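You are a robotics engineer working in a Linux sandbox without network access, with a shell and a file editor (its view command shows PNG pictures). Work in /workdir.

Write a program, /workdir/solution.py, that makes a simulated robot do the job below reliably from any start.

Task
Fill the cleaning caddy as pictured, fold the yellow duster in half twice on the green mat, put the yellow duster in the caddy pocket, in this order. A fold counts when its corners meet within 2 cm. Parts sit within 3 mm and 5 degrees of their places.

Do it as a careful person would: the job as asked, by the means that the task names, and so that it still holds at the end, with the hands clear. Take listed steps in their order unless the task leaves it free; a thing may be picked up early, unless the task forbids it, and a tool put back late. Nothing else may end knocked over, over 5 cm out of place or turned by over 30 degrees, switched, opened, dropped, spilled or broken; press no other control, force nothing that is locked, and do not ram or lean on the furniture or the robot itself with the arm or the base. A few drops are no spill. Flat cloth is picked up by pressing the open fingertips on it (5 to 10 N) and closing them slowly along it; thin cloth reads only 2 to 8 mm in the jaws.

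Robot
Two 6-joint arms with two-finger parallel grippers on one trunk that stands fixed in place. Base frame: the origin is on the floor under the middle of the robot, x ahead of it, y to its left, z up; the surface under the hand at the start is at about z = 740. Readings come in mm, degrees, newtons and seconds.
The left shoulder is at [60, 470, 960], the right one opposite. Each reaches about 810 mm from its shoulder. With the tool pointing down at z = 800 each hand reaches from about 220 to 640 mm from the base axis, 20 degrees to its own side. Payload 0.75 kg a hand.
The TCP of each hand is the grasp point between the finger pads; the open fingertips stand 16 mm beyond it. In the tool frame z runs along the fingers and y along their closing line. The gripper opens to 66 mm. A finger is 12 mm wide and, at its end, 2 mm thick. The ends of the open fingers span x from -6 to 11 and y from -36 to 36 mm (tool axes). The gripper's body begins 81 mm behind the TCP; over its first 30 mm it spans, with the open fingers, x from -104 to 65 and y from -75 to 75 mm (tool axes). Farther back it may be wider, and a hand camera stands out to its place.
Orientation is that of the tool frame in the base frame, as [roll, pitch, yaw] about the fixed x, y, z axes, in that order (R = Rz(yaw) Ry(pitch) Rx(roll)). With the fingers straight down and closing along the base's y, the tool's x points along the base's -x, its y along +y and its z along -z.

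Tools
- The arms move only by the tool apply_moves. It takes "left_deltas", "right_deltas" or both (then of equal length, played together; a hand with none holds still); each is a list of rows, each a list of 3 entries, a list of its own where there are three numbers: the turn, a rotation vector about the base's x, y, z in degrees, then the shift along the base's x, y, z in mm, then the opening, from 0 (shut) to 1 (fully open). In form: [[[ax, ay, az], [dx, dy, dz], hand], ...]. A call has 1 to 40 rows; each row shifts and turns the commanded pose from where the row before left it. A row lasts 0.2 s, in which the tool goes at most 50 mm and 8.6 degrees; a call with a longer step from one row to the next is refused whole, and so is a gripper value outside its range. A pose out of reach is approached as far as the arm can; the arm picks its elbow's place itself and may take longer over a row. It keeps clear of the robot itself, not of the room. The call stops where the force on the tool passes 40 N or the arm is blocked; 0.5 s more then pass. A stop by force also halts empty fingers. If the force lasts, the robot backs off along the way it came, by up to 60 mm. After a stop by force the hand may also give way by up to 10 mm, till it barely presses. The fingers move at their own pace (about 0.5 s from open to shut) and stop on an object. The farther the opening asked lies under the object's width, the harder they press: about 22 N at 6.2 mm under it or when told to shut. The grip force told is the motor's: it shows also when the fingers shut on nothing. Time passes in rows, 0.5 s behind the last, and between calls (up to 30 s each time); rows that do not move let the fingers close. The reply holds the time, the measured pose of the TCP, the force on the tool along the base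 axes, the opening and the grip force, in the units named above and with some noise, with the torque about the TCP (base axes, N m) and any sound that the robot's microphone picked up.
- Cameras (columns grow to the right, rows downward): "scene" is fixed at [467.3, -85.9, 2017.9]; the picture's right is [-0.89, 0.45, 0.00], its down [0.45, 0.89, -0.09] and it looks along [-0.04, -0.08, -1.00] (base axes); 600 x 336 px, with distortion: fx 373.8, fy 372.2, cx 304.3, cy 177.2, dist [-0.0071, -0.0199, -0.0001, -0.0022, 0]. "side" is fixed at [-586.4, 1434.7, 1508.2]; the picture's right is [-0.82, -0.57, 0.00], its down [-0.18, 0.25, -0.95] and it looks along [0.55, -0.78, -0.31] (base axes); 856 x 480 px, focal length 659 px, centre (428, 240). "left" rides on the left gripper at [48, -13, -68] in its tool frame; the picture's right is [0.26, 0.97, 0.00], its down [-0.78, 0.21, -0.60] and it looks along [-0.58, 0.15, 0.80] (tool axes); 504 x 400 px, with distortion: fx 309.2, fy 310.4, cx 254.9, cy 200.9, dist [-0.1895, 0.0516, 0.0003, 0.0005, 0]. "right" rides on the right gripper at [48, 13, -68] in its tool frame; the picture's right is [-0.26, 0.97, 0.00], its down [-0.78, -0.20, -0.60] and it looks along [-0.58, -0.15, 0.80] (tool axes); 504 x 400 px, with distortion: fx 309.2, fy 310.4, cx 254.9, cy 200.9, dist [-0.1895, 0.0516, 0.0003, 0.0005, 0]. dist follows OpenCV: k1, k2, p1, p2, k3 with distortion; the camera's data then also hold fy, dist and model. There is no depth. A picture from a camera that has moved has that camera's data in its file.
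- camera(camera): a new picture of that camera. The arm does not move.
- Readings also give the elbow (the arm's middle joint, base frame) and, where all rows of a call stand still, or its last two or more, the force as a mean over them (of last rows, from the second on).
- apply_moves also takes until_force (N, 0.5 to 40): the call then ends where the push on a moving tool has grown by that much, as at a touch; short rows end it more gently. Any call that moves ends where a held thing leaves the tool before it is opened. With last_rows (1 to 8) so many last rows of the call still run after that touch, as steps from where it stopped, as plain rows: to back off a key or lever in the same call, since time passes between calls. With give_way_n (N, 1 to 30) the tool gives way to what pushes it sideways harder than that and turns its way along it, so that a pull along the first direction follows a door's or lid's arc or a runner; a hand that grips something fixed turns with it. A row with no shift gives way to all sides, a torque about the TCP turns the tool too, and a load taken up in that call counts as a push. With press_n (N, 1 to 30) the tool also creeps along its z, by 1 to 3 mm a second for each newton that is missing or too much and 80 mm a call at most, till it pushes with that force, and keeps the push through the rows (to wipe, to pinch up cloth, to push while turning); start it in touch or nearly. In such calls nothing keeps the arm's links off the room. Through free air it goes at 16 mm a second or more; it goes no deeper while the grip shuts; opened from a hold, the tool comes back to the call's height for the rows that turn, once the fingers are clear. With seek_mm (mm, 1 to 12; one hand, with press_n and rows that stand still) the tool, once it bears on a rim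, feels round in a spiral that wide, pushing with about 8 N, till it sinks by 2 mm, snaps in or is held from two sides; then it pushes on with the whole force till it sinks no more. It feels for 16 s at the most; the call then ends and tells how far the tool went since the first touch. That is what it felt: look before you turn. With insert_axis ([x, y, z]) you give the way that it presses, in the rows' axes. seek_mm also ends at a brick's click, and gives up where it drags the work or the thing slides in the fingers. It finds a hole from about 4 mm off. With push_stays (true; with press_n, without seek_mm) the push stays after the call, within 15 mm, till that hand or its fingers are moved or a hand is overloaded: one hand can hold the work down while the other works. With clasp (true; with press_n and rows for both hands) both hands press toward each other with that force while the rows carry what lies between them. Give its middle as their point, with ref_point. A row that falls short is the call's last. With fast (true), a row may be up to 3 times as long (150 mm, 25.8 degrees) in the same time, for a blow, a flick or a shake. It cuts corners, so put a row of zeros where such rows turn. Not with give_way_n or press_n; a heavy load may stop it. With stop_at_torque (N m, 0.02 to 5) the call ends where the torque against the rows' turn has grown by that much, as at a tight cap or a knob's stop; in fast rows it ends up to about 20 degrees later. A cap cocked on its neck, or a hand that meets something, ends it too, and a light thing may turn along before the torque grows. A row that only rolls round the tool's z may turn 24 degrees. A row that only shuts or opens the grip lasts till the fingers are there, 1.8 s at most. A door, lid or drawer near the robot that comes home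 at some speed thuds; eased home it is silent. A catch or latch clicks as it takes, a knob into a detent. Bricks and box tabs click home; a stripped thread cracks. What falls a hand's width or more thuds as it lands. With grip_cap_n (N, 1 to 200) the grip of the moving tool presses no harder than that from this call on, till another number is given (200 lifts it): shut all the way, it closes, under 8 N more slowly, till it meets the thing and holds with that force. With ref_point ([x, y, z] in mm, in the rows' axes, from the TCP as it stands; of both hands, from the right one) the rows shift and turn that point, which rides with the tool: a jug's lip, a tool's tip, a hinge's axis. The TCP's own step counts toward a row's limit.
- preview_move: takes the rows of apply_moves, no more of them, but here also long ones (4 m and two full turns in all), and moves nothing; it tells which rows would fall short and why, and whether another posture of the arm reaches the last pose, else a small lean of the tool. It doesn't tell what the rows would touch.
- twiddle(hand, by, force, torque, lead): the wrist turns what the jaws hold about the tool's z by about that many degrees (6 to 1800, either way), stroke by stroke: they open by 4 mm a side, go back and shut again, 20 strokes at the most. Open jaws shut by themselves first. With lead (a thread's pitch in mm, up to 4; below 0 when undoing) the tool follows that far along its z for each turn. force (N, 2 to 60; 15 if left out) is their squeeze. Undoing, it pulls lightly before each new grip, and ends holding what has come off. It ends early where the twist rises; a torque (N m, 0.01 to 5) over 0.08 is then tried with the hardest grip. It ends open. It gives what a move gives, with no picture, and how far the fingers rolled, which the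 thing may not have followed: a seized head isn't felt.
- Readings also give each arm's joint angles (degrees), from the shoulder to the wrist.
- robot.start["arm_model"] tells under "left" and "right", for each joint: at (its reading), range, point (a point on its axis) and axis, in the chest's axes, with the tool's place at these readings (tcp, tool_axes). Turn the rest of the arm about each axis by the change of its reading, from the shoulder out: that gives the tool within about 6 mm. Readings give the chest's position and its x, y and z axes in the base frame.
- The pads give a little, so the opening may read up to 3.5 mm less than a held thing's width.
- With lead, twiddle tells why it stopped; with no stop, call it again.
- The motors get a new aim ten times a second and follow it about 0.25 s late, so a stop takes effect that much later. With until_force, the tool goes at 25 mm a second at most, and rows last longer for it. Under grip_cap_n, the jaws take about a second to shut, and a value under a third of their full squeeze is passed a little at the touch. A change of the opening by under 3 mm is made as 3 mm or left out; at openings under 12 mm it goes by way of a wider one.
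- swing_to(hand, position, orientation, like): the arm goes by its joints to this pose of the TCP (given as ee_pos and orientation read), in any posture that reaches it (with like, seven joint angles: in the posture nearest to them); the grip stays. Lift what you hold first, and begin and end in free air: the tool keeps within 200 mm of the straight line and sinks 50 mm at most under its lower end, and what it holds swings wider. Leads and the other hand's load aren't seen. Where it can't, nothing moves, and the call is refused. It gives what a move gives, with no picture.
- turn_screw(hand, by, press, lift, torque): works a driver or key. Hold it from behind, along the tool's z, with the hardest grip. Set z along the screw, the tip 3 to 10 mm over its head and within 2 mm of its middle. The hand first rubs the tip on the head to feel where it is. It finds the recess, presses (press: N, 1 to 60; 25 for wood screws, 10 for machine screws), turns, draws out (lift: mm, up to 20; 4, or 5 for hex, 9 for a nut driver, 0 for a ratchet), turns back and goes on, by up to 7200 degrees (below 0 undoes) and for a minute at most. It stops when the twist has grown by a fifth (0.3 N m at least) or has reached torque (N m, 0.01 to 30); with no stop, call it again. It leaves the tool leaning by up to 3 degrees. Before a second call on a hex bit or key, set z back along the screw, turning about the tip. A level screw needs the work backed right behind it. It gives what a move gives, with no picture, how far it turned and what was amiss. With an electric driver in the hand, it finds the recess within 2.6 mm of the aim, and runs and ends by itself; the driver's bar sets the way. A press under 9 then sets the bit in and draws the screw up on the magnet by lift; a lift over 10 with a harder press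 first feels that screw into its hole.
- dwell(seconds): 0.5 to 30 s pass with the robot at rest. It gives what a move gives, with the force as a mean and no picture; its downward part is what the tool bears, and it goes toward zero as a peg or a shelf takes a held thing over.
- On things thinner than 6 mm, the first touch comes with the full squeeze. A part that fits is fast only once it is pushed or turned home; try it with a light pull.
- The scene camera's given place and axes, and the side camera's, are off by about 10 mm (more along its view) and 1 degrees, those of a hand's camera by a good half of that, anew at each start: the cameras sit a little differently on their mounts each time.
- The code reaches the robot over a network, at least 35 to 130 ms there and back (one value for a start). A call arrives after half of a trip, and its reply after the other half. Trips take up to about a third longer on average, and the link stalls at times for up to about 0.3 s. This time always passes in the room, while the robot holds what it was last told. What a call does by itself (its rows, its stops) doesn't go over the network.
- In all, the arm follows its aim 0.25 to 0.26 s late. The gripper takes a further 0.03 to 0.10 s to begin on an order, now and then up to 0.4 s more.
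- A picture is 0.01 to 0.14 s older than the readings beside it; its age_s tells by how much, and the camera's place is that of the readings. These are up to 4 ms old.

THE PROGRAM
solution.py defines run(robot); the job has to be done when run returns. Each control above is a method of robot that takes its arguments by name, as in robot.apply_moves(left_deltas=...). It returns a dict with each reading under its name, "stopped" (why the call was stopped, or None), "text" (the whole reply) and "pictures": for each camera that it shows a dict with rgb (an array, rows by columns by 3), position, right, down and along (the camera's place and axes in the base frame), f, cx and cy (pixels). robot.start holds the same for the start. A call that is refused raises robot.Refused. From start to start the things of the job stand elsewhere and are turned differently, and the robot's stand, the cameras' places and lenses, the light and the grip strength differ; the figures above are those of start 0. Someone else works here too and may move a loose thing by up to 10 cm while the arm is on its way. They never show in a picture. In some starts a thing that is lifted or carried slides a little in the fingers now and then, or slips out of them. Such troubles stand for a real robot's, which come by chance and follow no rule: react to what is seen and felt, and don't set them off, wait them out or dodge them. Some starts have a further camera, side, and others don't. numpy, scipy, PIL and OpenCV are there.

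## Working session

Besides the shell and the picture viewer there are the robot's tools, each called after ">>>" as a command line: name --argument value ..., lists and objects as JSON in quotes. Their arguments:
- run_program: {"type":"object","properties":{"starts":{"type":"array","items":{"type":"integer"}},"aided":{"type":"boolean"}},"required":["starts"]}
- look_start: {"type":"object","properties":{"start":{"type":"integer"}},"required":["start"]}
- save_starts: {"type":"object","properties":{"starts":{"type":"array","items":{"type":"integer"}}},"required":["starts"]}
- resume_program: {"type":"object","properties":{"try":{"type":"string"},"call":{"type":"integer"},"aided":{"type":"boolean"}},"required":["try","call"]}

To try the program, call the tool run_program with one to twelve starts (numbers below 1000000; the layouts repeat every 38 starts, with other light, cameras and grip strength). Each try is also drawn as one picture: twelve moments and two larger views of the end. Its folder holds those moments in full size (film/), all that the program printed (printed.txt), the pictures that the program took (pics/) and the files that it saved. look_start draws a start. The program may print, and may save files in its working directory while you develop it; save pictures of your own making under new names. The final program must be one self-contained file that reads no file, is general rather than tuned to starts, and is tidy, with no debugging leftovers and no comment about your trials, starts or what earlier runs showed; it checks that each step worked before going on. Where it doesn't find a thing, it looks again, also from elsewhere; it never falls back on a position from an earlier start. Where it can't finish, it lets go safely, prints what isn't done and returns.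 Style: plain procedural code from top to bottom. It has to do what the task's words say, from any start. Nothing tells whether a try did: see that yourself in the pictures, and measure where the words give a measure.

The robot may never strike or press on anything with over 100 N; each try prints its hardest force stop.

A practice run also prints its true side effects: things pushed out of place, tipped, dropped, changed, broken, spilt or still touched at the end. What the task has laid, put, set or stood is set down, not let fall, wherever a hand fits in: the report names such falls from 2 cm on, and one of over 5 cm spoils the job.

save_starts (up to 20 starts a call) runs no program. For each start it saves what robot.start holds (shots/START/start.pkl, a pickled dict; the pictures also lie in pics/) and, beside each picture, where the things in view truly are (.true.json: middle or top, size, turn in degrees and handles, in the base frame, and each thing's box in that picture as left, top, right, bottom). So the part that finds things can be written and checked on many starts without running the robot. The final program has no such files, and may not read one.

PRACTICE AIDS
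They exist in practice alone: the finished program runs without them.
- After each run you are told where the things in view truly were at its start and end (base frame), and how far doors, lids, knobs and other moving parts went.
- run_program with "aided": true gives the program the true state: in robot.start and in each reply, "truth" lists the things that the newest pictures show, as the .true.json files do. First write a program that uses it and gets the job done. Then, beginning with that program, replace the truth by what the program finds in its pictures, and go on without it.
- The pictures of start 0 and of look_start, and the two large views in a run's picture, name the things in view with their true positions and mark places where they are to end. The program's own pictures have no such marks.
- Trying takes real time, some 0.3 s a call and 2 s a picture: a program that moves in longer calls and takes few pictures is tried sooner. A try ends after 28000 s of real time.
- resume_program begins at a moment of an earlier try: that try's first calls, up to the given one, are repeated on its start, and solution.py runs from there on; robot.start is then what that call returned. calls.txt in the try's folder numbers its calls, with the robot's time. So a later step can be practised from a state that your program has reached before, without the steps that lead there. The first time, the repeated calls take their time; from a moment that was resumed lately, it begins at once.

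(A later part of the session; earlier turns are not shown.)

```bash
cd /workdir && cat src/p8_handle.py
```

```text
# ---------------------------------------------------------------- handling the parts

# Stages on the way into a hole: the share of the lean that is left and the low edge's offset, both along
# the foot's x and y, and that edge's height over the rim.
ROUND_ENTRY = [((0, 1), (0, -3), 6), ((0, 1), (0, -3), -7), ((0, 1), (0, 1.5), -9), ((0, .4), (0, .5), -11), ((0, 0), (0, 0), -13)]
BOX_ENTRY = [((1, 1), (-4.5, -4), 6), ((1, 1), (-4.5, -4), -7), ((1, 1), (-3, 1), -8.5), ((1, .4), (-1, .5), -10),
             ((1, 0), (2, 0), -11), ((.3, 0), (2, 0), -12), ((0, 0), (0, 0), -13)]


def above(bot, hand, tool, gap):
    """The nearest pose over this one at which the hand and its load are well clear of everything."""
    for rise in range(30, 200, 15):
        higher = raised(hand, *tool, tool[0][2] + rise)
        if clearance(hand, *higher, gap, obstacles(bot), bot[hand]['load']) > 22:
            break
    return higher


def withdraw(bot, hand):
    """Lift a hand, gently and straight up at first."""
    here = pose(bot, hand)
    first, last = raised(hand, *here, here[0][2] + 24), above(bot, hand, here, bot[hand]['gap'])
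    follow(bot, {hand: line(hand, here, first, 6) + line(hand, first, last, 16) + [inverse(hand, *last)] * 2})


def note_hold(bot, hand, name, held):
    """Note a part's pose in the hand; its load includes room for the part to slide down."""
    points = held[0] + part_points(name) @ held[1].T
    bot[hand].update(holds=name, held=held, load=np.concatenate([points, points - 12 * pose(bot, hand)[1][2]]))


def note_release(bot, hand):
    bot['last seen'][bot[hand]['holds']] = pose(bot, hand)[0]
    bot[hand].update(holds=None, load=())


def is_gripping(arm):
    return arm['gap'] > max(arm['width'] - 22, 4) and arm['squeeze'] > 2


def in_tool_frame(view):
    return {**view, 'p': view['mount'][0], 'R': view['mount'][1], 'open': np.ones_like(view['rgb'][..., 0])}


def marks_on(name, view, held):
    """A gripped part's exact pose in the hand, and the points on its edges that a picture shows, with their directions.

    A soft part is flattened between the pads.
    """
    part, view = PARTS[name], in_tool_frame(view)
    scale = np.array([1, (view['gap'] + 2) / part['width'] if 'soft' in part else 1, 1])
    points, along = part_edges(part, (view['p'] - held[0]) @ held[1] / scale)
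    points, along = held[0] + points * scale @ held[1].T, unit(along * scale) @ held[1].T
    shown = ~meets_fingers(view['p'], points - view['p'], view['gap'], 0)
    points, along = points[shown], along[shown]
    change = fit_pose([view], lambda eye: (points, along), np.zeros(3), np.eye(3), np.array([.6, 1.2, .5, .6, .3, .6]), (8, 5, 3))[:2]
    points, along, held = change[0] + points @ change[1].T, along @ change[1].T, compose(change, held)
    pixels, _, good, _ = measure_edges(view, points, along, 5, ())
    points = view['p'] + unit(rays(view, pixels) @ view['R'].T) * norm(points - view['p'])[:, None]
    return held, ((points[good] - held[0]) @ held[1], along[good] @ held[1])


def mark_hold(bot, hand):
    held, bot[hand]['marks'] = marks_on(bot[hand]['holds'], look(bot, hand), bot[hand]['held'])
    say('   marks', len(bot[hand]['marks'][0]), held[0] - bot[hand]['held'][0], turn_of(held[1] @ bot[hand]['held'][1].T))  # DEV
    note_hold(bot, hand, bot[hand]['holds'], held)


def fit_hold(marks, views, held, sunk=0.):
    """How well pictures bear out a part in the hand, from 0 to 1, and its pose there.

    It can slide between the pads and swing about them. So much of its foot is hidden.
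    """
    centre, shown, best = invert(held)[0], marks[0][:, 2] > sunk - 3, (0, held)
    edges, views = (marks[0][shown] - centre, marks[1][shown]), [in_tool_frame(view) for view in views]
    guesses = [(0, 0, 4), (0, 0, 9), (0, 0, 16)] + [(slide, 0, 12) for slide in (-4, 4, -8, -13, -20, -28, -37, -47)]
    guesses += product((0, -4, 4, -8, -13, -20, -30), (-5, 5, -11, 11, -20, 20, -32, 32), [12])
    for count, (slide, swing, reach) in enumerate(guesses):
        R = rot_y(swing) @ held[1]
        reaches = [reach] + [r for r in (11, 7, 4, 3, 2) if r < reach]
        p, R, _, share = fit_pose(views, lambda eye: edges, R[:, 2] * slide, R, np.array([3, .3, 3, .3, 4, .3]), reaches)
        foot = p - R @ centre
        best = max(best, (share - min(.006 * norm(foot - held[0]), .08), (foot, R)), key=lambda fit: fit[0])
        if best[0] > (.85 if count < 11 else .75):
            break
    return best


def check_hold(bot, hand, views, sunk=0.):
    """Update how the part sits in the hand: from all these pictures if they agree, else from the last."""
    arm = bot[hand]
    if not is_gripping(arm):
        raise Trouble(f'the {arm["holds"]} is not in the hand')
    share, held = fit_hold(arm['marks'], views[-1:], arm['held'], sunk)
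    if len(views) > 1:
        joint = fit_hold(arm['marks'], views, arm['held'], sunk)
        share, held = joint if joint[0] > share - .08 else (share, held)
    say('   held', arm['holds'], 'gap %.1f' % arm['gap'], held[0] - arm['held'][0], turn_of(held[1] @ arm['held'][1].T), 'share %.2f' % share)  # DEV
    if share > .45:
        note_hold(bot, hand, arm['holds'], held)


def centred(name, held):
    """A part's pose once the pads have pushed it into the middle and squared it up with themselves."""
    p, R = held
    axis = unit(R[:, 2] * [1, 0, 1])
    across = np.array([0., 1., 0.])
    square = np.c_[np.cross(across, axis), across, axis]
    turns = [square @ rot_z(angle) for angle in (0, 90, 180, 270)]
    R_new = max(turns, key=lambda t: np.trace(t.T @ R)) if 'size' in PARTS[name] else square
    height = -p @ R[:, 2]
    return (p + R[:, 2] * height) * [1, 0, 1] - axis * height, R_new


def look_closely(bot, hand, name, R):
    """Bring a part's pose up to date from a near picture; it may have been moved a little, or be gone."""
    old = bot['parts'][name]
    middle = middle_of(name, old)
    view = inspect(bot, hand, middle, R, 175, obstacles(bot), other_parts(bot, name))
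    share, bot['parts'][name] = pin_down(bot, name, [view], old)
    if share < .7 and not seek_part(bot, name, [view], middle[:2] - 130, middle[:2] + 130,
                                    standing_turns(name) if is_standing(old) else lying_turns(name)) and share < .5:
        bot['last seen'][name] = middle
        del bot['parts'][name]
    if name not in bot['parts'] or norm(middle_of(name, bot['parts'][name]) - middle) > 25:
        raise Trouble(f'the {name} is not where it was')


def is_still_there(bot, hand, name):
    """A last glance before the fingers go down around a part."""
    old = bot['parts'][name]
    p, R, in_sight, share = fit_part(name, [look(bot, hand)], *old, other_parts(bot, name), [4, 4, 1, 1, 1, 3], (12, 8, 5, 3))
    say('   glance', p - old[0], 'n %d share %.2f' % (in_sight, share))  # DEV
    return share > .45 and norm(p - old[0]) < 6


def pick_up(bot, hand, name, grip, tool):
    """Take a part with this grip, from about this pose of the tool."""
    TAG[0] = 'pick ' + name  # DEV
    for _ in range(2):
        look_closely(bot, hand, name, tool[1])
        tool = best_reach(hand, name, bot['parts'][name], grip['at'], grip['gap'], obstacles(bot, name))[1]
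        if tool is None:
            raise Trouble(f'the {name} has to be taken in another way')
        travel(bot, hand, above(bot, hand, tool, grip['gap']), obstacles(bot), gap=grip['gap'])
        if is_still_there(bot, hand, name):
            break
    near = raised(hand, *tool, tool[0][2] + 24)
    follow(bot, {hand: line(hand, pose(bot, hand), near, 16) + line(hand, near, tool, 6)})
    say('   first', pose(bot, hand)[0] - tool[0])  # DEV
    settle(bot, hand, *tool, 3)
    say('   grip', hand, name, 'tilt %.0f' % np.degrees(np.arccos(-tool[1][2, 2])), grip['at'][0], 'off', pose(bot, hand)[0] - tool[0])  # DEV
    bot[hand]['width'] = grip['width']
    set_grip(bot, hand, grip['width'], 3)
    set_grip(bot, hand, 0, 2)
    note_hold(bot, hand, name, centred(name, compose(invert(pose(bot, hand)), bot['parts'].pop(name))))
    if not is_gripping(bot[hand]):
        raise Trouble(f'the fingers missed the {name}')
    mark_hold(bot, hand)
    withdraw(bot, hand)


def tool_for(bot, hand, where):
    """The tool's best pose for having the held part at a pose, or None."""
    arm, end = bot[hand], (where[0] + 4 * UP, where[1])
    return best_reach(hand, arm['holds'], end, invert(arm['held']), arm['width'] + ROOM_TO_LET_GO, obstacles(bot))[1]


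def aligned(bot, hand, where):
    """The tool's pose, turned as little as can be, for having the held part at a pose."""
    M = where[1].T @ pose(bot, hand)[1] @ bot[hand]['held'][1]
    angle = np.degrees(np.arctan2(M[1, 0] - M[0, 1], M[0, 0] + M[1, 1]))
    spin = rot_z(180 * np.round(angle / 180) if 'size' in PARTS[bot[hand]['holds']] else angle)
    return compose((where[0], where[1] @ spin), invert(bot[hand]['held']))


def carry_over(bot, hand, where):
    """Carry the held part to well above a pose, and see that it still sits fit to go there; gives the picture."""
    for _ in range(3):
        tool = tool_for(bot, hand, where)
        if tool is None:
            break
        travel(bot, hand, above(bot, hand, tool, bot[hand]['gap']), obstacles(bot), rest=2)
        view = look(bot, hand)
        check_hold(bot, hand, [view])
        p, R = aligned(bot, hand, (where[0] + 4 * UP, where[1]))
        cost = strain(hand, p, R) + crowding(hand, p, R, bot[hand]['gap'] + ROOM_TO_LET_GO, obstacles(bot))
        if norm((p - tool[0])[:2]) < 12 and cost < np.inf:
            return view
    raise Trouble(f'the {bot[hand]["holds"]} cannot be put there as it is held')


def hover(bot, hand, where, height):
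    """Lower the held part to some height over a pose, and take a picture there."""
    path = line(hand, pose(bot, hand), aligned(bot, hand, (where[0] + height * UP, where[1])), 10)
    follow(bot, {hand: path + path[-1:] * 2})
    return look(bot, hand)


def let_go(bot, hand, where, room):
    arm, name = bot[hand], bot[hand]['holds']
    note_release(bot, hand)
    bot['parts'][name] = where
    arm['grip'] = (arm['gap'] - 3) / FULL_OPENING
    set_grip(bot, hand, room + (arm['width'] if 'soft' in PARTS[name] else arm['gap'] + 1), 3)
    withdraw(bot, hand)


def set_down(bot, hand, where):
    TAG[0] = 'set ' + bot[hand]['holds']  # DEV
    views = [carry_over(bot, hand, where), hover(bot, hand, where, 18)]
    check_hold(bot, hand, views)
    p, R = aligned(bot, hand, where)
    follow(bot, {hand: line(hand, pose(bot, hand), (p + 6 * UP, R), 5) + line(hand, (p + 6 * UP, R), (p - UP, R), 2)})
    say('   set', where[0], 'off', pose(bot, hand)[0] - p, bot[hand]['force'])  # DEV
    let_go(bot, hand, where, ROOM_TO_GRIP)


def way_in(bot, rim, wish):
    """Poses of the right tool that ease its part into a hole, from an upright pose at the rim.

    It comes down leaning, if it can towards a wished side, till the low edge or corner of its foot bears in the
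    hole; it slides on till that meets the wall, and straightens up.
    """
    arm, best = bot['right'], (-np.inf, None)
    part, solids = PARTS[arm['holds']], other_parts(bot, arm['holds'])
    points = arm['held'][0] + part_points(arm['holds']) @ arm['held'][1].T
    slopes = np.degrees(np.arcsin(np.minimum(np.array([6., 3.7]) / part['foot'], [.19, .28])))
    sides = list(product((-1, 1), repeat=2)) if 'size' in part else [rot_z(angle)[:2, 0] for angle in range(0, 360, 30)]
    for side, steepness in product(sides, (1, .75, .55)):
        frame, signs = (rim[1], np.array(side)) if 'size' in part else (rim[1] @ rot_z(heading(side) - 90), np.array([0, 1]))
        low, poses = np.r_[signs * part['foot'], 0], []
        for shares, ahead, up in BOX_ENTRY if 'size' in part else ROUND_ENTRY:
            pitch, roll = signs * slopes * shares * steepness
            lean = frame @ rot_y(pitch) @ turn([-roll, 0, 0])
            foot = rim[0] + frame @ (low + np.r_[signs * ahead, up]) - lean @ low
            poses.append(compose((foot, lean @ frame.T @ rim[1]), invert(arm['held'])))
        free = min(clearance('right', *tool, arm['gap'], solids, points) for tool in poses[:4])
        towards_camera = unit(frame @ low) @ poses[-1][1][:, 0]
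        merit = min(free, 8) + min(joint_room('right', *poses[0]), 5) + 10 * steepness + unit(frame @ np.r_[signs, 0]) @ wish
        merit += 2 * towards_camera if 'size' in part else -abs(towards_camera)
        best = max(best, (merit, poses), key=lambda option: option[0])
    return best[1]


def enter(bot, offset):
    """Try to get the right hand's part down into its hole, aiming off by an offset; tells whether it went in."""
    arm, home = bot['right'], seat(bot['caddy'], bot['right']['holds'])
    p, R = aligned(bot, 'right', home)
    over, *below = way_in(bot, compose((p + HOLE_DEPTH * UP + offset, R), arm['held']), -2 * offset)
    move(bot, 'right', *over, 4)
    bias = np.clip((pose(bot, 'right')[0] - over[0]) * .5, -1.5, 1.5)
    log = [pose(bot, 'right')[0] - over[0]]  # DEV
    for goal, turned in below:
        move(bot, 'right', goal - bias, turned, 2)
        log.append(np.r_[pose(bot, 'right')[0] - goal, arm['force'][2]][2:])  # DEV
        if pose(bot, 'right')[0][2] - goal[2] > 6:
            say('   STUCK', offset[:2], *log)  # DEV
            return False
    say('   IN', offset[:2], *log)  # DEV
    fingertips = np.min(finger_points(arm['gap']) @ R[2])
    move(bot, 'right', at_height((p + offset + pose(bot, 'right')[0]) / 2, max(p[2] - 2, home[0][2] + HOLE_DEPTH + 1 - fingertips)), R, 3)
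    say('   down', pose(bot, 'right')[0] - p, arm['force'])  # DEV
    check_hold(bot, 'right', [look(bot, 'right')], HOLE_DEPTH + 3)
    return is_seated(compose(pose(bot, 'right'), arm['held']), home, 7)


def is_seated(where, home, within):
    norm(where[0] - home[0]) < 50 and say('   seated?', where[0] - home[0], 'tilt %.1f' % np.degrees(np.arccos(min(1, where[1][:, 2] @ home[1][:, 2]))))  # DEV
    return norm(where[0] - home[0]) < within and where[1][:, 2] @ home[1][:, 2] > np.cos(np.radians(4))


def is_in_its_hole(bot, name):
    """Look at a part's hole, if need be from two more sides."""
    home, blockers = seat(bot['caddy'], name), other_parts(bot, name) + caddy_solids(bot['caddy'])
    target = middle_of(name, home) + 15 * UP
    for roll in (None, -50, 50):
        view = look(bot, 'right') if roll is None else inspect(
            bot, 'right', target, facing('right', target, 0, roll), 190, obstacles(bot), other_parts(bot, name))
        p, R, in_sight, share = fit_part(name, [view], *home, blockers, [2, 2, 2, 1, 1, 1], (10, 7, 4, 2))
        say('   check', name, 'n %d share %.2f' % (in_sight, share))  # DEV
        if in_sight > 20 and share > .55 and is_seated((p, R), home, 6):
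            return True
    return False


def insert(bot):
    """Put the right hand's part into its hole, with new pictures for each try."""
    name = bot['right']['holds']
    TAG[0] = 'insert ' + name  # DEV
    for attempt in range(8):
        views = [carry_over(bot, 'right', seat(bot['caddy'], name))]
        if not check_caddy(bot, views[0]) and attempt % 3 == 0 or attempt == 4:
            find_caddy(bot)
            continue
        views.append(hover(bot, 'right', seat(bot['caddy'], name), HOLE_DEPTH + 13))
        check_hold(bot, 'right', views)
        check_caddy(bot, views[1])
        if enter(bot, rot_z(137 * attempt)[:, 0] * 1.2 * (attempt > 0)):
            let_go(bot, 'right', seat(bot['caddy'], name), ROOM_TO_LET_GO)
            say('   END', name, truth_of(name))  # DEV
            if not is_in_its_hole(bot, name):
                del bot['parts'][name]
                raise Trouble(f'the {name} is not in its hole')
            return
        withdraw(bot, 'right')
    raise Trouble(f'the {name} does not go into its hole')


def advance(bot, name):
    """Take a part to its hole, or if the right hand can't do that well, to a place from which it can; tells if it is in."""
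    if name not in bot['parts']:
        find_again(bot, name)
    start = bot['parts'][name]
    if is_seated(start, seat(bot['caddy'], name), 4):
        return True
    cost, grip, tool, _ = plan_carry(bot, 'right', name, start, [(0, seat(bot['caddy'], name))], {})
    hand, end = 'right', None
    for lying in (False, True):
        if cost > (1e3 if lying else 5):
            ends = meeting_places(bot, name, lying)
            for carrier in HANDS if ends else ():
                plan = plan_carry(bot, carrier, name, start, ends, {})
                if plan[0] + 1 < cost:
                    hand, (cost, grip, tool, end) = carrier, plan
    if grip is None:
        raise DeadEnd(f'there is no way to take the {name}')
    pick_up(bot, hand, name, grip, tool)
    if end is None:
        insert(bot)
    else:
        set_down(bot, hand, end)
    return end is None


def put_aside(bot, hand):
    """Set a part down on a free place: upright if its hold allows, else lying."""
    for lying in (False, True):
        for _, where in meeting_places(bot, bot[hand]['holds'], lying):
            if tool_for(bot, hand, where):
                make_way(bot, hand, obstacles(bot))
                return set_down(bot, hand, where)
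    raise Trouble(f'there is no place for the {bot[hand]["holds"]}')


def empty_hands(bot):
    """After a mishap: lift the hands clear, and set down what they still hold."""
    for hand in HANDS:
        if bot[hand]['holds'] and not is_gripping(bot[hand]):
            note_release(bot, hand)
        if bot[hand]['holds']:
            check_hold(bot, hand, [look(bot, hand)])
        else:
            set_grip(bot, hand, max(bot[hand]['gap'], bot[hand]['width']) + ROOM_TO_LET_GO)
        if clearance(hand, *pose(bot, hand), bot[hand]['gap'], obstacles(bot) + unexplored(bot), bot[hand]['load']) < 10:
            withdraw(bot, hand)
        if bot[hand]['holds']:
            put_aside(bot, hand)
    return True


def fill_caddy(bot):
    """Get the parts into their holes; one that can't be had at its turn is tried again at the end."""
    for name in [*PARTS] * 2:
        name in bot['filled'] or say('==', name)  # DEV
        if name not in bot['filled']:
            if persist(lambda: advance(bot, name), lambda: empty_hands(bot), 9):
                bot['filled'].append(name)
            elif not persist(lambda: empty_hands(bot), lambda: None, 3):
                return
```

```bash
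cd /workdir; grep -h '^def ' src/p*.py | cut -d'(' -f1 | sort | uniq -d; grep -hE '^[A-Z_]+ *=' src/p*.py | cut -d'=' -f1 | tr -d ' ' | sort | uniq -d; grep -n 'hover' src/p*.py t_*.py; cat build.sh; wc -l src/p*.py; cat /tmp/all.txt | tail -50
```

```text
def hover
src/p8_handle.py:195:def hover(bot, hand, where, height):
src/p8_handle.py:213:    views = [carry_over(bot, hand, where), hover(bot, hand, where, 18)]
src/p8_handle.py:298:        views.append(hover(bot, 'right', seat(bot['caddy'], name), HOLE_DEPTH + 13))
src/p9_cloth.py:143:def hover(bot, plan, gap):
src/p9_cloth.py:236:    hover(bot, plan, PINCH_GAP)
src/p9_cloth.py:248:    hover(bot, plan, PINCH_GAP)
src/p9_cloth.py:298:    hover(bot, plan, EDGE_GAP)
t_all.py:5:def _hover(*a): raise Stop
t_all.py:7:dev.hover=_hover; dev.say=lambda *a: OUT.append(' '.join(str(x) for x in a)[:int(34)])
t_f2.py:4:def _hover(*a): raise Stop
t_f2.py:6:dev.hover=_hover; dev.say=lambda *a: OUT.append(' '.join(str(x) for x in a)[:int(60)])
t_plan.py:6:dev.hover=_pinch; dev.say=_say
#!/bin/bash
# build.sh eN.py : experiment build;  build.sh : final build
cd /workdir
if [ -n "$1" ]; then cat src/p*.py src/x_log.py "$@" > solution.py; else cat src/p*.py > solution.py; fi
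python3 -m py_compile solution.py && wc -l solution.py
   373 src/p1_base.py
   131 src/p2_calib.py
   138 src/p3_room.py
   269 src/p4_parts.py
    81 src/p5_caddy.py
   123 src/p6_plan.py
   212 src/p7_find.py
   372 src/p8_handle.py
   367 src/p9_cloth.py
  2066 total
```

```bash
cd /workdir; cat src/p9_cloth.py
```

```text
# ---------------------------------------------------------------- handling the duster

JOINT_GIVE = np.array([.45, .28, .2, .2, .1, .2])  # degrees for each N m
DUSTER_HALF = 141.
# For folding: the opening and the force (N) with which the fingertips come down on the duster.
PINCH_GAP, PINCH_PRESS = 41., 6.5
# For carrying: the same, how far in from its edge the folded duster is held, and how far it then hangs down.
EDGE_GAP, EDGE_PRESS, BITE, HANGING = 60., 5., 52., 102.


def cloth_in_view(bot):
    """A level grid of points over the table, and at which of them the scene camera sees the duster's yellow."""
    grid, view = ground((150, -750), (900, 400), 1., MAT_TOP + 3), look(bot, 'scene')
    rgb = sample(view['rgb'], project(view, grid))
    red, blue = ratios(rgb)
    yellow = (red > .97) & (blue < .47) & (rgb[..., 0] > 60)
    yellow &= rgb[..., 0] - rgb[..., 2] > .42 * np.percentile(np.r_[rgb[yellow, 0], 0], 70)
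    mask = cv2.morphologyEx(np.uint8(yellow), cv2.MORPH_OPEN, np.ones((3, 3)))
    return grid, cv2.morphologyEx(mask, cv2.MORPH_CLOSE, np.ones((15, 15)))


def corners_of(outline):
    """The near left, near right, far right and far left corners of an outline."""
    angle = wrap(cv2.minAreaRect(np.float32(outline[:, :2]))[2], 90)
    reaches = [outline @ rot_z(angle + diagonal)[:, 0] for diagonal in (135, 225, 315, 45)]
    return np.array([outline[reach > reach.max() - 1.5].mean(0) for reach in reaches])


def see_duster(bot):
    """Note the duster's outline, corners and size, and the directions away from the robot and to the left along its edges."""
    park(bot, HANDS, obstacles(bot))
    grid, mask = cloth_in_view(bot)
    contour = max(cv2.findContours(mask, cv2.RETR_EXTERNAL, cv2.CHAIN_APPROX_NONE)[0], key=cv2.contourArea, default=[])
    if len(contour) < 200:
        raise Trouble('the duster cannot be found')
    outline = grid[contour[:, 0, 1], contour[:, 0, 0]]
    corners = corners_of(outline)
    left = unit(corners[0] - corners[1] + corners[3] - corners[2])
    bot['duster'] = {'mask': mask, 'outline': outline, 'corners': corners, 'left': left, 'away': np.cross(left, UP),
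                     'sides': norm(corners - np.roll(corners, 1, 0)), 'area': cv2.contourArea(contour)}
    say('seen', bot['duster']['sides'].round().astype(int), '%.3f' % (bot['duster']['area'] / 282 ** 2))  # DEV
    return bot['duster']


def fingertip(R):
    """The middle between the fingertips' lowest points, in the tool frame."""
    return np.multiply.outer(2.5 + 6 * np.clip(-4 * R[..., 2, 0], -1, 1), [1, 0, 0]) + [0, 0, 16]


def pose_at(station):
    """The tool's pose at a station: the fingertips' point, the heading along which they close, the lean that way, tilt and roll."""
    towards, lean, tilt, roll = station.T[3:]
    R = rot_z(towards) @ rot_y(lean) @ tool_frame(-90, tilt, roll)
    return station[..., :3] - np.einsum('...ij,...j', R, fingertip(R)), R


def courses(hand, ways, upright):
    """Costs and stations, cheapest first, of taking a hand through these (point, heading, lean, leeway).

    Each course has one roll and one tilt; so many first stations stay upright."""
    holds = np.array([(tilt, roll) for roll in (0, 180) for tilt in range(-54, 55, 3)])
    total, stations, rolls = np.abs(holds[:, 0]) / 10, [], []
    for k, (point, towards, lean, leeway) in enumerate(ways):
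        changes = np.arange(-leeway, leeway + 1, 5)
        options = np.array([[(*point, towards, lean + change, tilt * (k >= upright), roll) for change in changes]
                            for tilt, roll in holds])
        q = inverse(hand, *pose_at(options.reshape(-1, 7))).reshape(len(holds), -1, 6)
        room = np.minimum(q - JOINT_LOW, JOINT_HIGH - q).min(-1)
        costs = np.abs(changes) / 15 + 20 / np.maximum(room, 1) + (q[..., 5] / 120) ** 2 + (q[..., 3] / 70) ** 2
        costs[room < 3] = np.inf
        best = np.arange(len(holds)), costs.argmin(1)
        total += costs[best] / len(ways)
        stations.append(options[best])
        rolls.append(q[best][:, 5])
    total[np.abs(np.diff(rolls, axis=0)).max(0) > 150] = np.inf
    return [(total[i], np.array(stations)[:, i]) for i in np.argsort(total) if total[i] < np.inf]


def room_between(left, right):
    """How far apart the two hands stay at their stations."""
    left, right = ([p + np.concatenate([finger_points(40), BODY[hand]]) @ R.T for p, R in zip(*pose_at(stations))]
                   for hand, stations in zip(HANDS, (left, right)))
    return min(cKDTree(a).query(b)[0].min() for a, b in zip(left, right))


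def plan_stations(bot, ways, gap, upright=0):
    """The cost of taking one or both hands along their ways, clear of things and of each other, and the stations for it."""
    solids, options = obstacles(bot), {hand: courses(hand, ways[hand], upright) for hand in ways}

    @cache
    def tightness(hand, i):
        poses = enumerate(zip(*pose_at(options[hand][i][1])))
        free = min(clearance(hand, p + 12 * UP, R, 15 if k else gap, solids) for k, (p, R) in poses)
        return 10 / free if free > 3 else np.inf

    best = (np.inf, None)
    for choice in sorted(product(*(range(len(found)) for found in options.values())),
                         key=lambda choice: sum(options[hand][i][0] for hand, i in zip(ways, choice))):
        total = sum(options[hand][i][0] for hand, i in zip(ways, choice))
        if total >= best[0]:
            break
        plan = {hand: options[hand][i][1] for hand, i in zip(ways, choice)}
        total += sum(tightness(hand, i) for hand, i in zip(ways, choice))
        if len(plan) == 2 and total < best[0]:
            room = room_between(plan['left'], plan['right'])
            total += max(0, 60 - room) / 15 if room > 25 else np.inf
        if total < best[0]:
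            best = (total, plan)
    return best


def lead(bot, plan, part=slice(None), pace=8.):
    """Lead one or both hands, in step, along a rounded line through a part of their stations; after a stop, go on once."""
    stations = np.stack([plan[hand][part] for hand in plan], 1)
    for _ in range(3):
        cuts = np.stack([.75 * stations[:-1] + .25 * stations[1:], .25 * stations[:-1] + .75 * stations[1:]], 1)
        stations = np.concatenate([stations[:1], *cuts, stations[-1:]])
    lengths = np.r_[0, np.cumsum(norm(np.diff(stations[..., :4], axis=0)).max(1))]
    along = np.r_[steps(int(lengths[-1] / pace) + 1), 1, 1] * lengths[-1]
    paths = {hand: inverse(hand, *pose_at(np.array([np.interp(along, lengths, column) for column in stations[:, i].T]).T))
             for i, hand in enumerate(plan)}
    try:
        follow(bot, paths)
    except Trouble as trouble:
        say('lead stopped', trouble)  # DEV
        if min(bot[hand]['gap'] for hand in plan) < 1:
            raise
        reached = np.argmin(sum(norm(paths[hand] - joints(bot, hand)) for hand in plan))
        follow(bot, {hand: paths[hand][reached:] for hand in plan})


def pressing_aim(bot, hand, p, R, force):
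    """The command with which a hand at this pose bears straight down with a force."""
    q = reading_for(hand, p, R, bot[hand]['errors'])
    heights = [compose(forward(hand, q + step), (fingertip(R), R))[0][2] for step in np.vstack([np.eye(6), np.zeros(6)]) / 100]
    torques = force * np.degrees(heights[6] - np.array(heights[:6])) / 10
    leads = friction_leads(q)
    return q + np.where(np.arange(6) == 1, leads[1], leads.mean(0)) + JOINT_GIVE * torques


def hover(bot, plan, gap):
    """Bring the open fingertips just over their first stations, and check that the duster has stayed in its place."""
    tools = {hand: pose_at(plan[hand][0]) for hand in plan}
    for hand, (p, R) in tools.items():
        travel(bot, hand, raised(hand, p, R, p[2] + 40), obstacles(bot), gap=gap)
    follow(bot, {hand: line(hand, pose(bot, hand), (p + 5 * UP, R), 8) for hand, (p, R) in tools.items()})
    stray = np.sum(cloth_in_view(bot)[1] > cv2.dilate(bot['duster']['mask'], np.ones((13, 13))))
    say('stray', stray)  # DEV
    if stray > 500:
        raise Trouble('the duster is not where it was')


def pinch(bot, plan, gap, press, drift=0):
    """Press the fingertips on the cloth at their first stations and close them by steps, while these change by a drift."""
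    for hand in plan:
        p, R = pose_at(plan[hand][0])
        settle(bot, hand, p + 5 * UP, R, 1.5)
    openings = np.r_[[gap] * 5, np.linspace(gap, 14, 8), [0] * 4]
    forces = press * np.r_[0, .3, .6, [1] * (len(openings) - 5), .4, 0]
    for _ in range(4):
        aims = {hand: [pressing_aim(bot, hand, *pose_at(plan[hand][0] + drift * (1 - opening / gap)), force)
                       for opening, force in zip(openings, forces)] for hand in plan}
        try:
            play(bot, aims, {hand: openings / FULL_OPENING for hand in plan})
            break
        except Trouble as trouble:
            say('pinch stopped', trouble)  # DEV
            if 'left the tool' not in str(trouble):
                raise
        openings = np.minimum(openings, min(bot[hand]['gap'] for hand in plan))
    say('gaps', *[bot[h]['gap'] for h in plan])  # DEV
    for hand in plan:
        plan[hand][0] += drift


def check_pinch(bot, hand, layers):
    """A pleat of each layer adds to the opening."""
    if not .2 + 1.1 * layers < bot[hand]['gap'] < 12:
        raise Trouble(f'the {hand} hand has not got hold of the duster')


def draping(end, towards, leans):
    """The ways of a hand that trails hanging cloth along a heading and lays it down, till it is over a point."""
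    return [(end - rot_z(towards)[:, 0] * back + up * UP, towards, leans[0] + (leans[1] - leans[0]) * share, leeway)
            for back, up, share, leeway in ((196, 150, 0, 15), (176, 120, 0, 15), (112, 104, .2, 20),
                                            (52, 60, .8, 30), (12, 14, 1, 30), (0, 11, 1, 30))]


def release(bot, hands, away):
    follow(bot, {hand: [joints(bot, hand)] * 2 for hand in hands}, {hand: [.25, .4] for hand in hands})
    poses = {hand: pose(bot, hand) for hand in hands}
    follow(bot, {hand: line(hand, (p, R), raised(hand, p + 15 * away, R, p[2] + 70), 8) for hand, (p, R) in poses.items()})


def edge_point(outline, near, inward, inset):
    """The point so far inside an outline, on the line through a point near its edge."""
    beside = outline[np.abs((outline - near) @ np.cross(UP, inward)) < 6]
    return near + inward * (np.min((beside - near) @ inward) + inset)


def plan_halving(bot, points, across, crease, towards, slack, leans):
    """Stations for lifting the duster at two points till it hangs doubled, and laying it down with its crease at a place."""
    middle = (points['left'] + points['right']) / 2
    reins = {hand: at_height(p - middle, 0) - slack / 2 * unit(p - middle) for hand, p in points.items()}
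    lifted = middle + 145 * UP
    for shift, swing in ((0, 0), (-20, 0), (20, 15), (-20, -15)):
        laying = draping(crease + [shift, 0, 0], towards + swing, leans)
        turning = [(lifted + (laying[0][0] - lifted) * share, across + (towards + swing - across) * share, 0, 30)
                   for share in (0, .25, .5, .75)]
        ways = {hand: [(p, across, 0, 0)] + [(point + rot_z(ahead - across) @ reins[hand], ahead, *leaning)
                                             for point, ahead, *leaning in turning + laying] for hand, p in points.items()}
        cost, plan = plan_stations(bot, ways, PINCH_GAP)
        if plan:
            say('plan %.1f room %.0f' % (cost, room_between(plan['left'], plan['right'])), *[plan[h][-1, 5:] for h in HANDS], *[plan[h][:, 4].astype(int) for h in HANDS])  # DEV
            return plan
    raise DeadEnd('the duster lies out of the reach of both hands')


def halve(bot, plan, layers):
    pinch(bot, plan, PINCH_GAP, PINCH_PRESS)
    for hand in HANDS:
        check_pinch(bot, hand, layers[hand])
    lead(bot, plan, slice(6), 9)
    lead(bot, plan, slice(5, None), 7)
    release(bot, HANDS, rot_z(plan['left'][-1, 3])[:, 0])


def fold_once(bot, duster):
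    """Fold the duster so that its far half, whose edge bulges, lies underneath and shows as a lip."""
    middle, (x, y, _) = at_height(duster['corners'].mean(0), CLOTH_TOP), bot['mat']
    points = {hand: middle - SENSE[hand] * duster['left'] * (DUSTER_HALF - 9) for hand in HANDS}
    crease = np.array([max(430, x - 40), max(-106, np.clip(-80, y - 45, y + 29)), MAT_TOP])
    plan = plan_halving(bot, points, heading(duster['away']), crease, -5, 4, (45, 25))
    hover(bot, plan, PINCH_GAP)
    halve(bot, plan, {'left': 1, 'right': 1})
    say('R1', fold_report(bot))  # DEV


def fold_again(bot, duster):
    """Fold the doubled duster: one hand pinches both layers at the lip, the other one the top layer near the crease."""
    away, (x, y, _) = duster['away'], bot['mat']
    lip = at_height(edge_point(duster['outline'], duster['corners'][:2].mean(0), away, 12), MAT_TOP + 2)
    points = {'left': lip, 'right': at_height(edge_point(duster['outline'], lip, -away, 30), MAT_TOP + 4)}
    crease = np.array([max(410, x - 25), np.clip(-100, y - 65, y + 110), MAT_TOP])
    plan = plan_halving(bot, points, heading(duster['left']), crease, 20, 0, (50, 25))
    hover(bot, plan, PINCH_GAP)
    # The top layer's edge shows as a dark line; the fingertips have to come down just short of it.
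    view, strip = look(bot, 'left'), ground((-6, -12), (11, 13), .5, 0)
    green = sample(view['rgb'][..., 1], project(view, lip + strip @ rot_z(heading(away)).T))
    short = strip[green.mean(1).argmin(), 0, 0] - 3
    say('edge', short)  # DEV
    plan['left'][:, :3] -= short * rot_z(plan['left'][:, 3])[..., 1]
    halve(bot, plan, {'left': 2, 'right': 1})


def over_parts(bot, point):
    """A point, raised till the folded duster that hangs from it is clear of the parts."""
    tops = [p + R[:, 2] * height_of(PARTS[name]) for name, (p, R) in bot['parts'].items()]
    return at_height(point, max([point[2]] + [top[2] + HANGING + 25 - norm((top - point)[:2]) for top in tops]))


def plan_pocketing(bot, held, outward):
    """Stations for pinching the folded duster's open edge, carrying it hanging and laying it along a side of the pocket."""
    pocket, across, best = bot['caddy'][0] + bot['caddy'][1] @ POCKET, heading(outward), (np.inf, None)
    lifted = held - outward * 60 + (HANGING + 35) * UP
    # With the first lean the inner finger rests on the duster, and the outer one on the mat beside it.
    lifting = [(held + outward * EDGE_GAP / 2, across, 4.2, 0), (held - outward * 25 + 70 * UP, across, 15, 0),
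               (lifted, across, 0, 30)]
    for askew in (0, -8, 8):
        for quarter in (0, 90, 180, 270):
            swing = wrap(heading(bot['caddy'][1][:, 0]) + quarter + askew - across)
            laying = [(pocket + rot_z(swing) @ outward * ahead + up * UP, across + swing, lean, 35) for ahead, up, lean in
                      ((-73, 162, 0), (-73, 120, 0), (-66, 88, 10), (-34, 78, 15), (4, 45, 20), (12, 37, 25), (22, 30, 25))]
            carrying = [(over_parts(bot, lifted + (laying[0][0] - lifted) * share), across + swing * share, 0, 35)
                        for share in (.2, .4, .6, .8)]
            cost, plan = plan_stations(bot, {'right': lifting + carrying + laying}, EDGE_GAP, 2)
            best = min(best, (cost + abs(swing) / 90, plan), key=lambda option: option[0])
        if best[1]:
            say('plan3 %.1f' % best[0], best[1]['right'][-1, 3:].round())  # DEV
            return best[1]
    raise DeadEnd('the pocket is out of reach')


def drop_edge(bot, outward):
    """Open the right hand so that its outer finger leaves the duster's edge room to sink down."""
    p, R = pose(bot, 'right')
    follow(bot, {'right': [inverse('right', p + outward * aside, R) for aside in (8, 12, 12)]}, {'right': [.9]})
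    move(bot, 'right', *raised('right', p + outward * 12, R, p[2] + 70), 8)


def put_in_pocket(bot, duster):
    """Carry the folded duster by all four layers at the middle of its near edge, so that they stay together."""
    outward = -duster['away']
    held = at_height(edge_point(duster['outline'], duster['corners'][:2].mean(0), -outward, BITE), MAT_TOP + 3)
    plan = plan_pocketing(bot, held, outward)
    hover(bot, plan, EDGE_GAP)
    pinch(bot, plan, EDGE_GAP, EDGE_PRESS, np.r_[-outward * EDGE_GAP / 2, 0, 7, 0, 0])
    check_pinch(bot, 'right', 2)
    lead(bot, plan, slice(2))
    view, beneath = look(bot, 'right'), ground((-15, -45), (16, 46), 2., 0) @ rot_z(heading(outward)).T
    bare = is_mat(sample(view['rgb'], project(view, at_height(held, MAT_TOP) + beneath))).mean()
    say('under %.2f' % bare, (true_corners(bot)[:, 2] - 742).round() if TRUTH else '')  # DEV
    if bare < .02:
        lead(bot, {'right': plan['right'][1::-1] + np.r_[6 * UP - 10 * outward, 0, 0, 0, 0]})
        drop_edge(bot, outward)
        raise Trouble("the duster's lowest layer was not caught")
    lead(bot, plan, slice(1, 8), 10)
    look(bot, 'right')  # DEV
    say('hang', (true_corners(bot)[:, 2] - tip_of(bot, 'right')[2]).round() if TRUTH else '', bot['right']['gap'])  # DEV
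    lead(bot, plan, slice(7, None), 7)
    drop_edge(bot, rot_z(plan['right'][-1, 3])[:, 0])
    say('R3', corner_report(bot))  # DEV


def overhang(bot, points):
    """How far the outermost of these points lies beyond the pocket's walls; below 0 if all are inside."""
    p, R = bot['caddy']
    return np.abs((points - p) @ R - POCKET)[..., :2].max() - POCKET_HALF


def free_hands(bot):
    """After a mishap: let go of the duster, and lift the hands."""
    low = [hand for hand in HANDS if norm(pose(bot, hand)[0] - parking_pose(hand)[0]) > 50]
    if low:
        release(bot, low, np.zeros(3))


def advance_duster(bot):
    """Fold the duster or put it away, going by how large it looks; tells if it lies folded in the pocket."""
    duster = see_duster(bot)
    layers = 4 * DUSTER_HALF ** 2 / duster['area']
    say('R', corner_report(bot), 'overhang %.0f' % overhang(bot, duster['outline']))  # DEV
    if overhang(bot, duster['outline'].mean(0)) < 0:
        if layers < 2.7 or overhang(bot, duster['outline']) > 10:
            raise DeadEnd('the duster does not lie neatly in the pocket')
        return True
    TAG[0] = 'yellow duster %d' % (1 if layers < 1.4 else 2 if layers < 2.7 else 3)  # DEV
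    (fold_once if layers < 1.4 else fold_again if layers < 2.7 else put_in_pocket)(bot, duster)
    return False


# ---------------------------------------------------------------- the job

def rest(bot):
    """Leave both hands empty and parked."""
    empty_hands(bot)
    park(bot, HANDS, obstacles(bot) + unexplored(bot))
    return True


def run(robot):
    bot = wake(robot)
    BOT.append(bot)  # DEV
    if not persist(lambda: get_bearings(bot), lambda: None, 3):
        print('Not done: the caddy is not filled, and the duster is neither folded nor put away.')
        return
    fill_caddy(bot)
    missing = [name for name in PARTS if name not in bot['filled']]
    if missing:
        print(f'Not done: the caddy lacks the {", the ".join(missing)}; the duster is neither folded nor put away.')
    elif persist(lambda: advance_duster(bot), lambda: free_hands(bot), 10):
        print('Done: the caddy is filled, and the duster lies folded in its pocket.')
    else:
        print('Not done: the duster does not lie folded in the pocket.')
    persist(lambda: rest(bot), lambda: None, 3)
```

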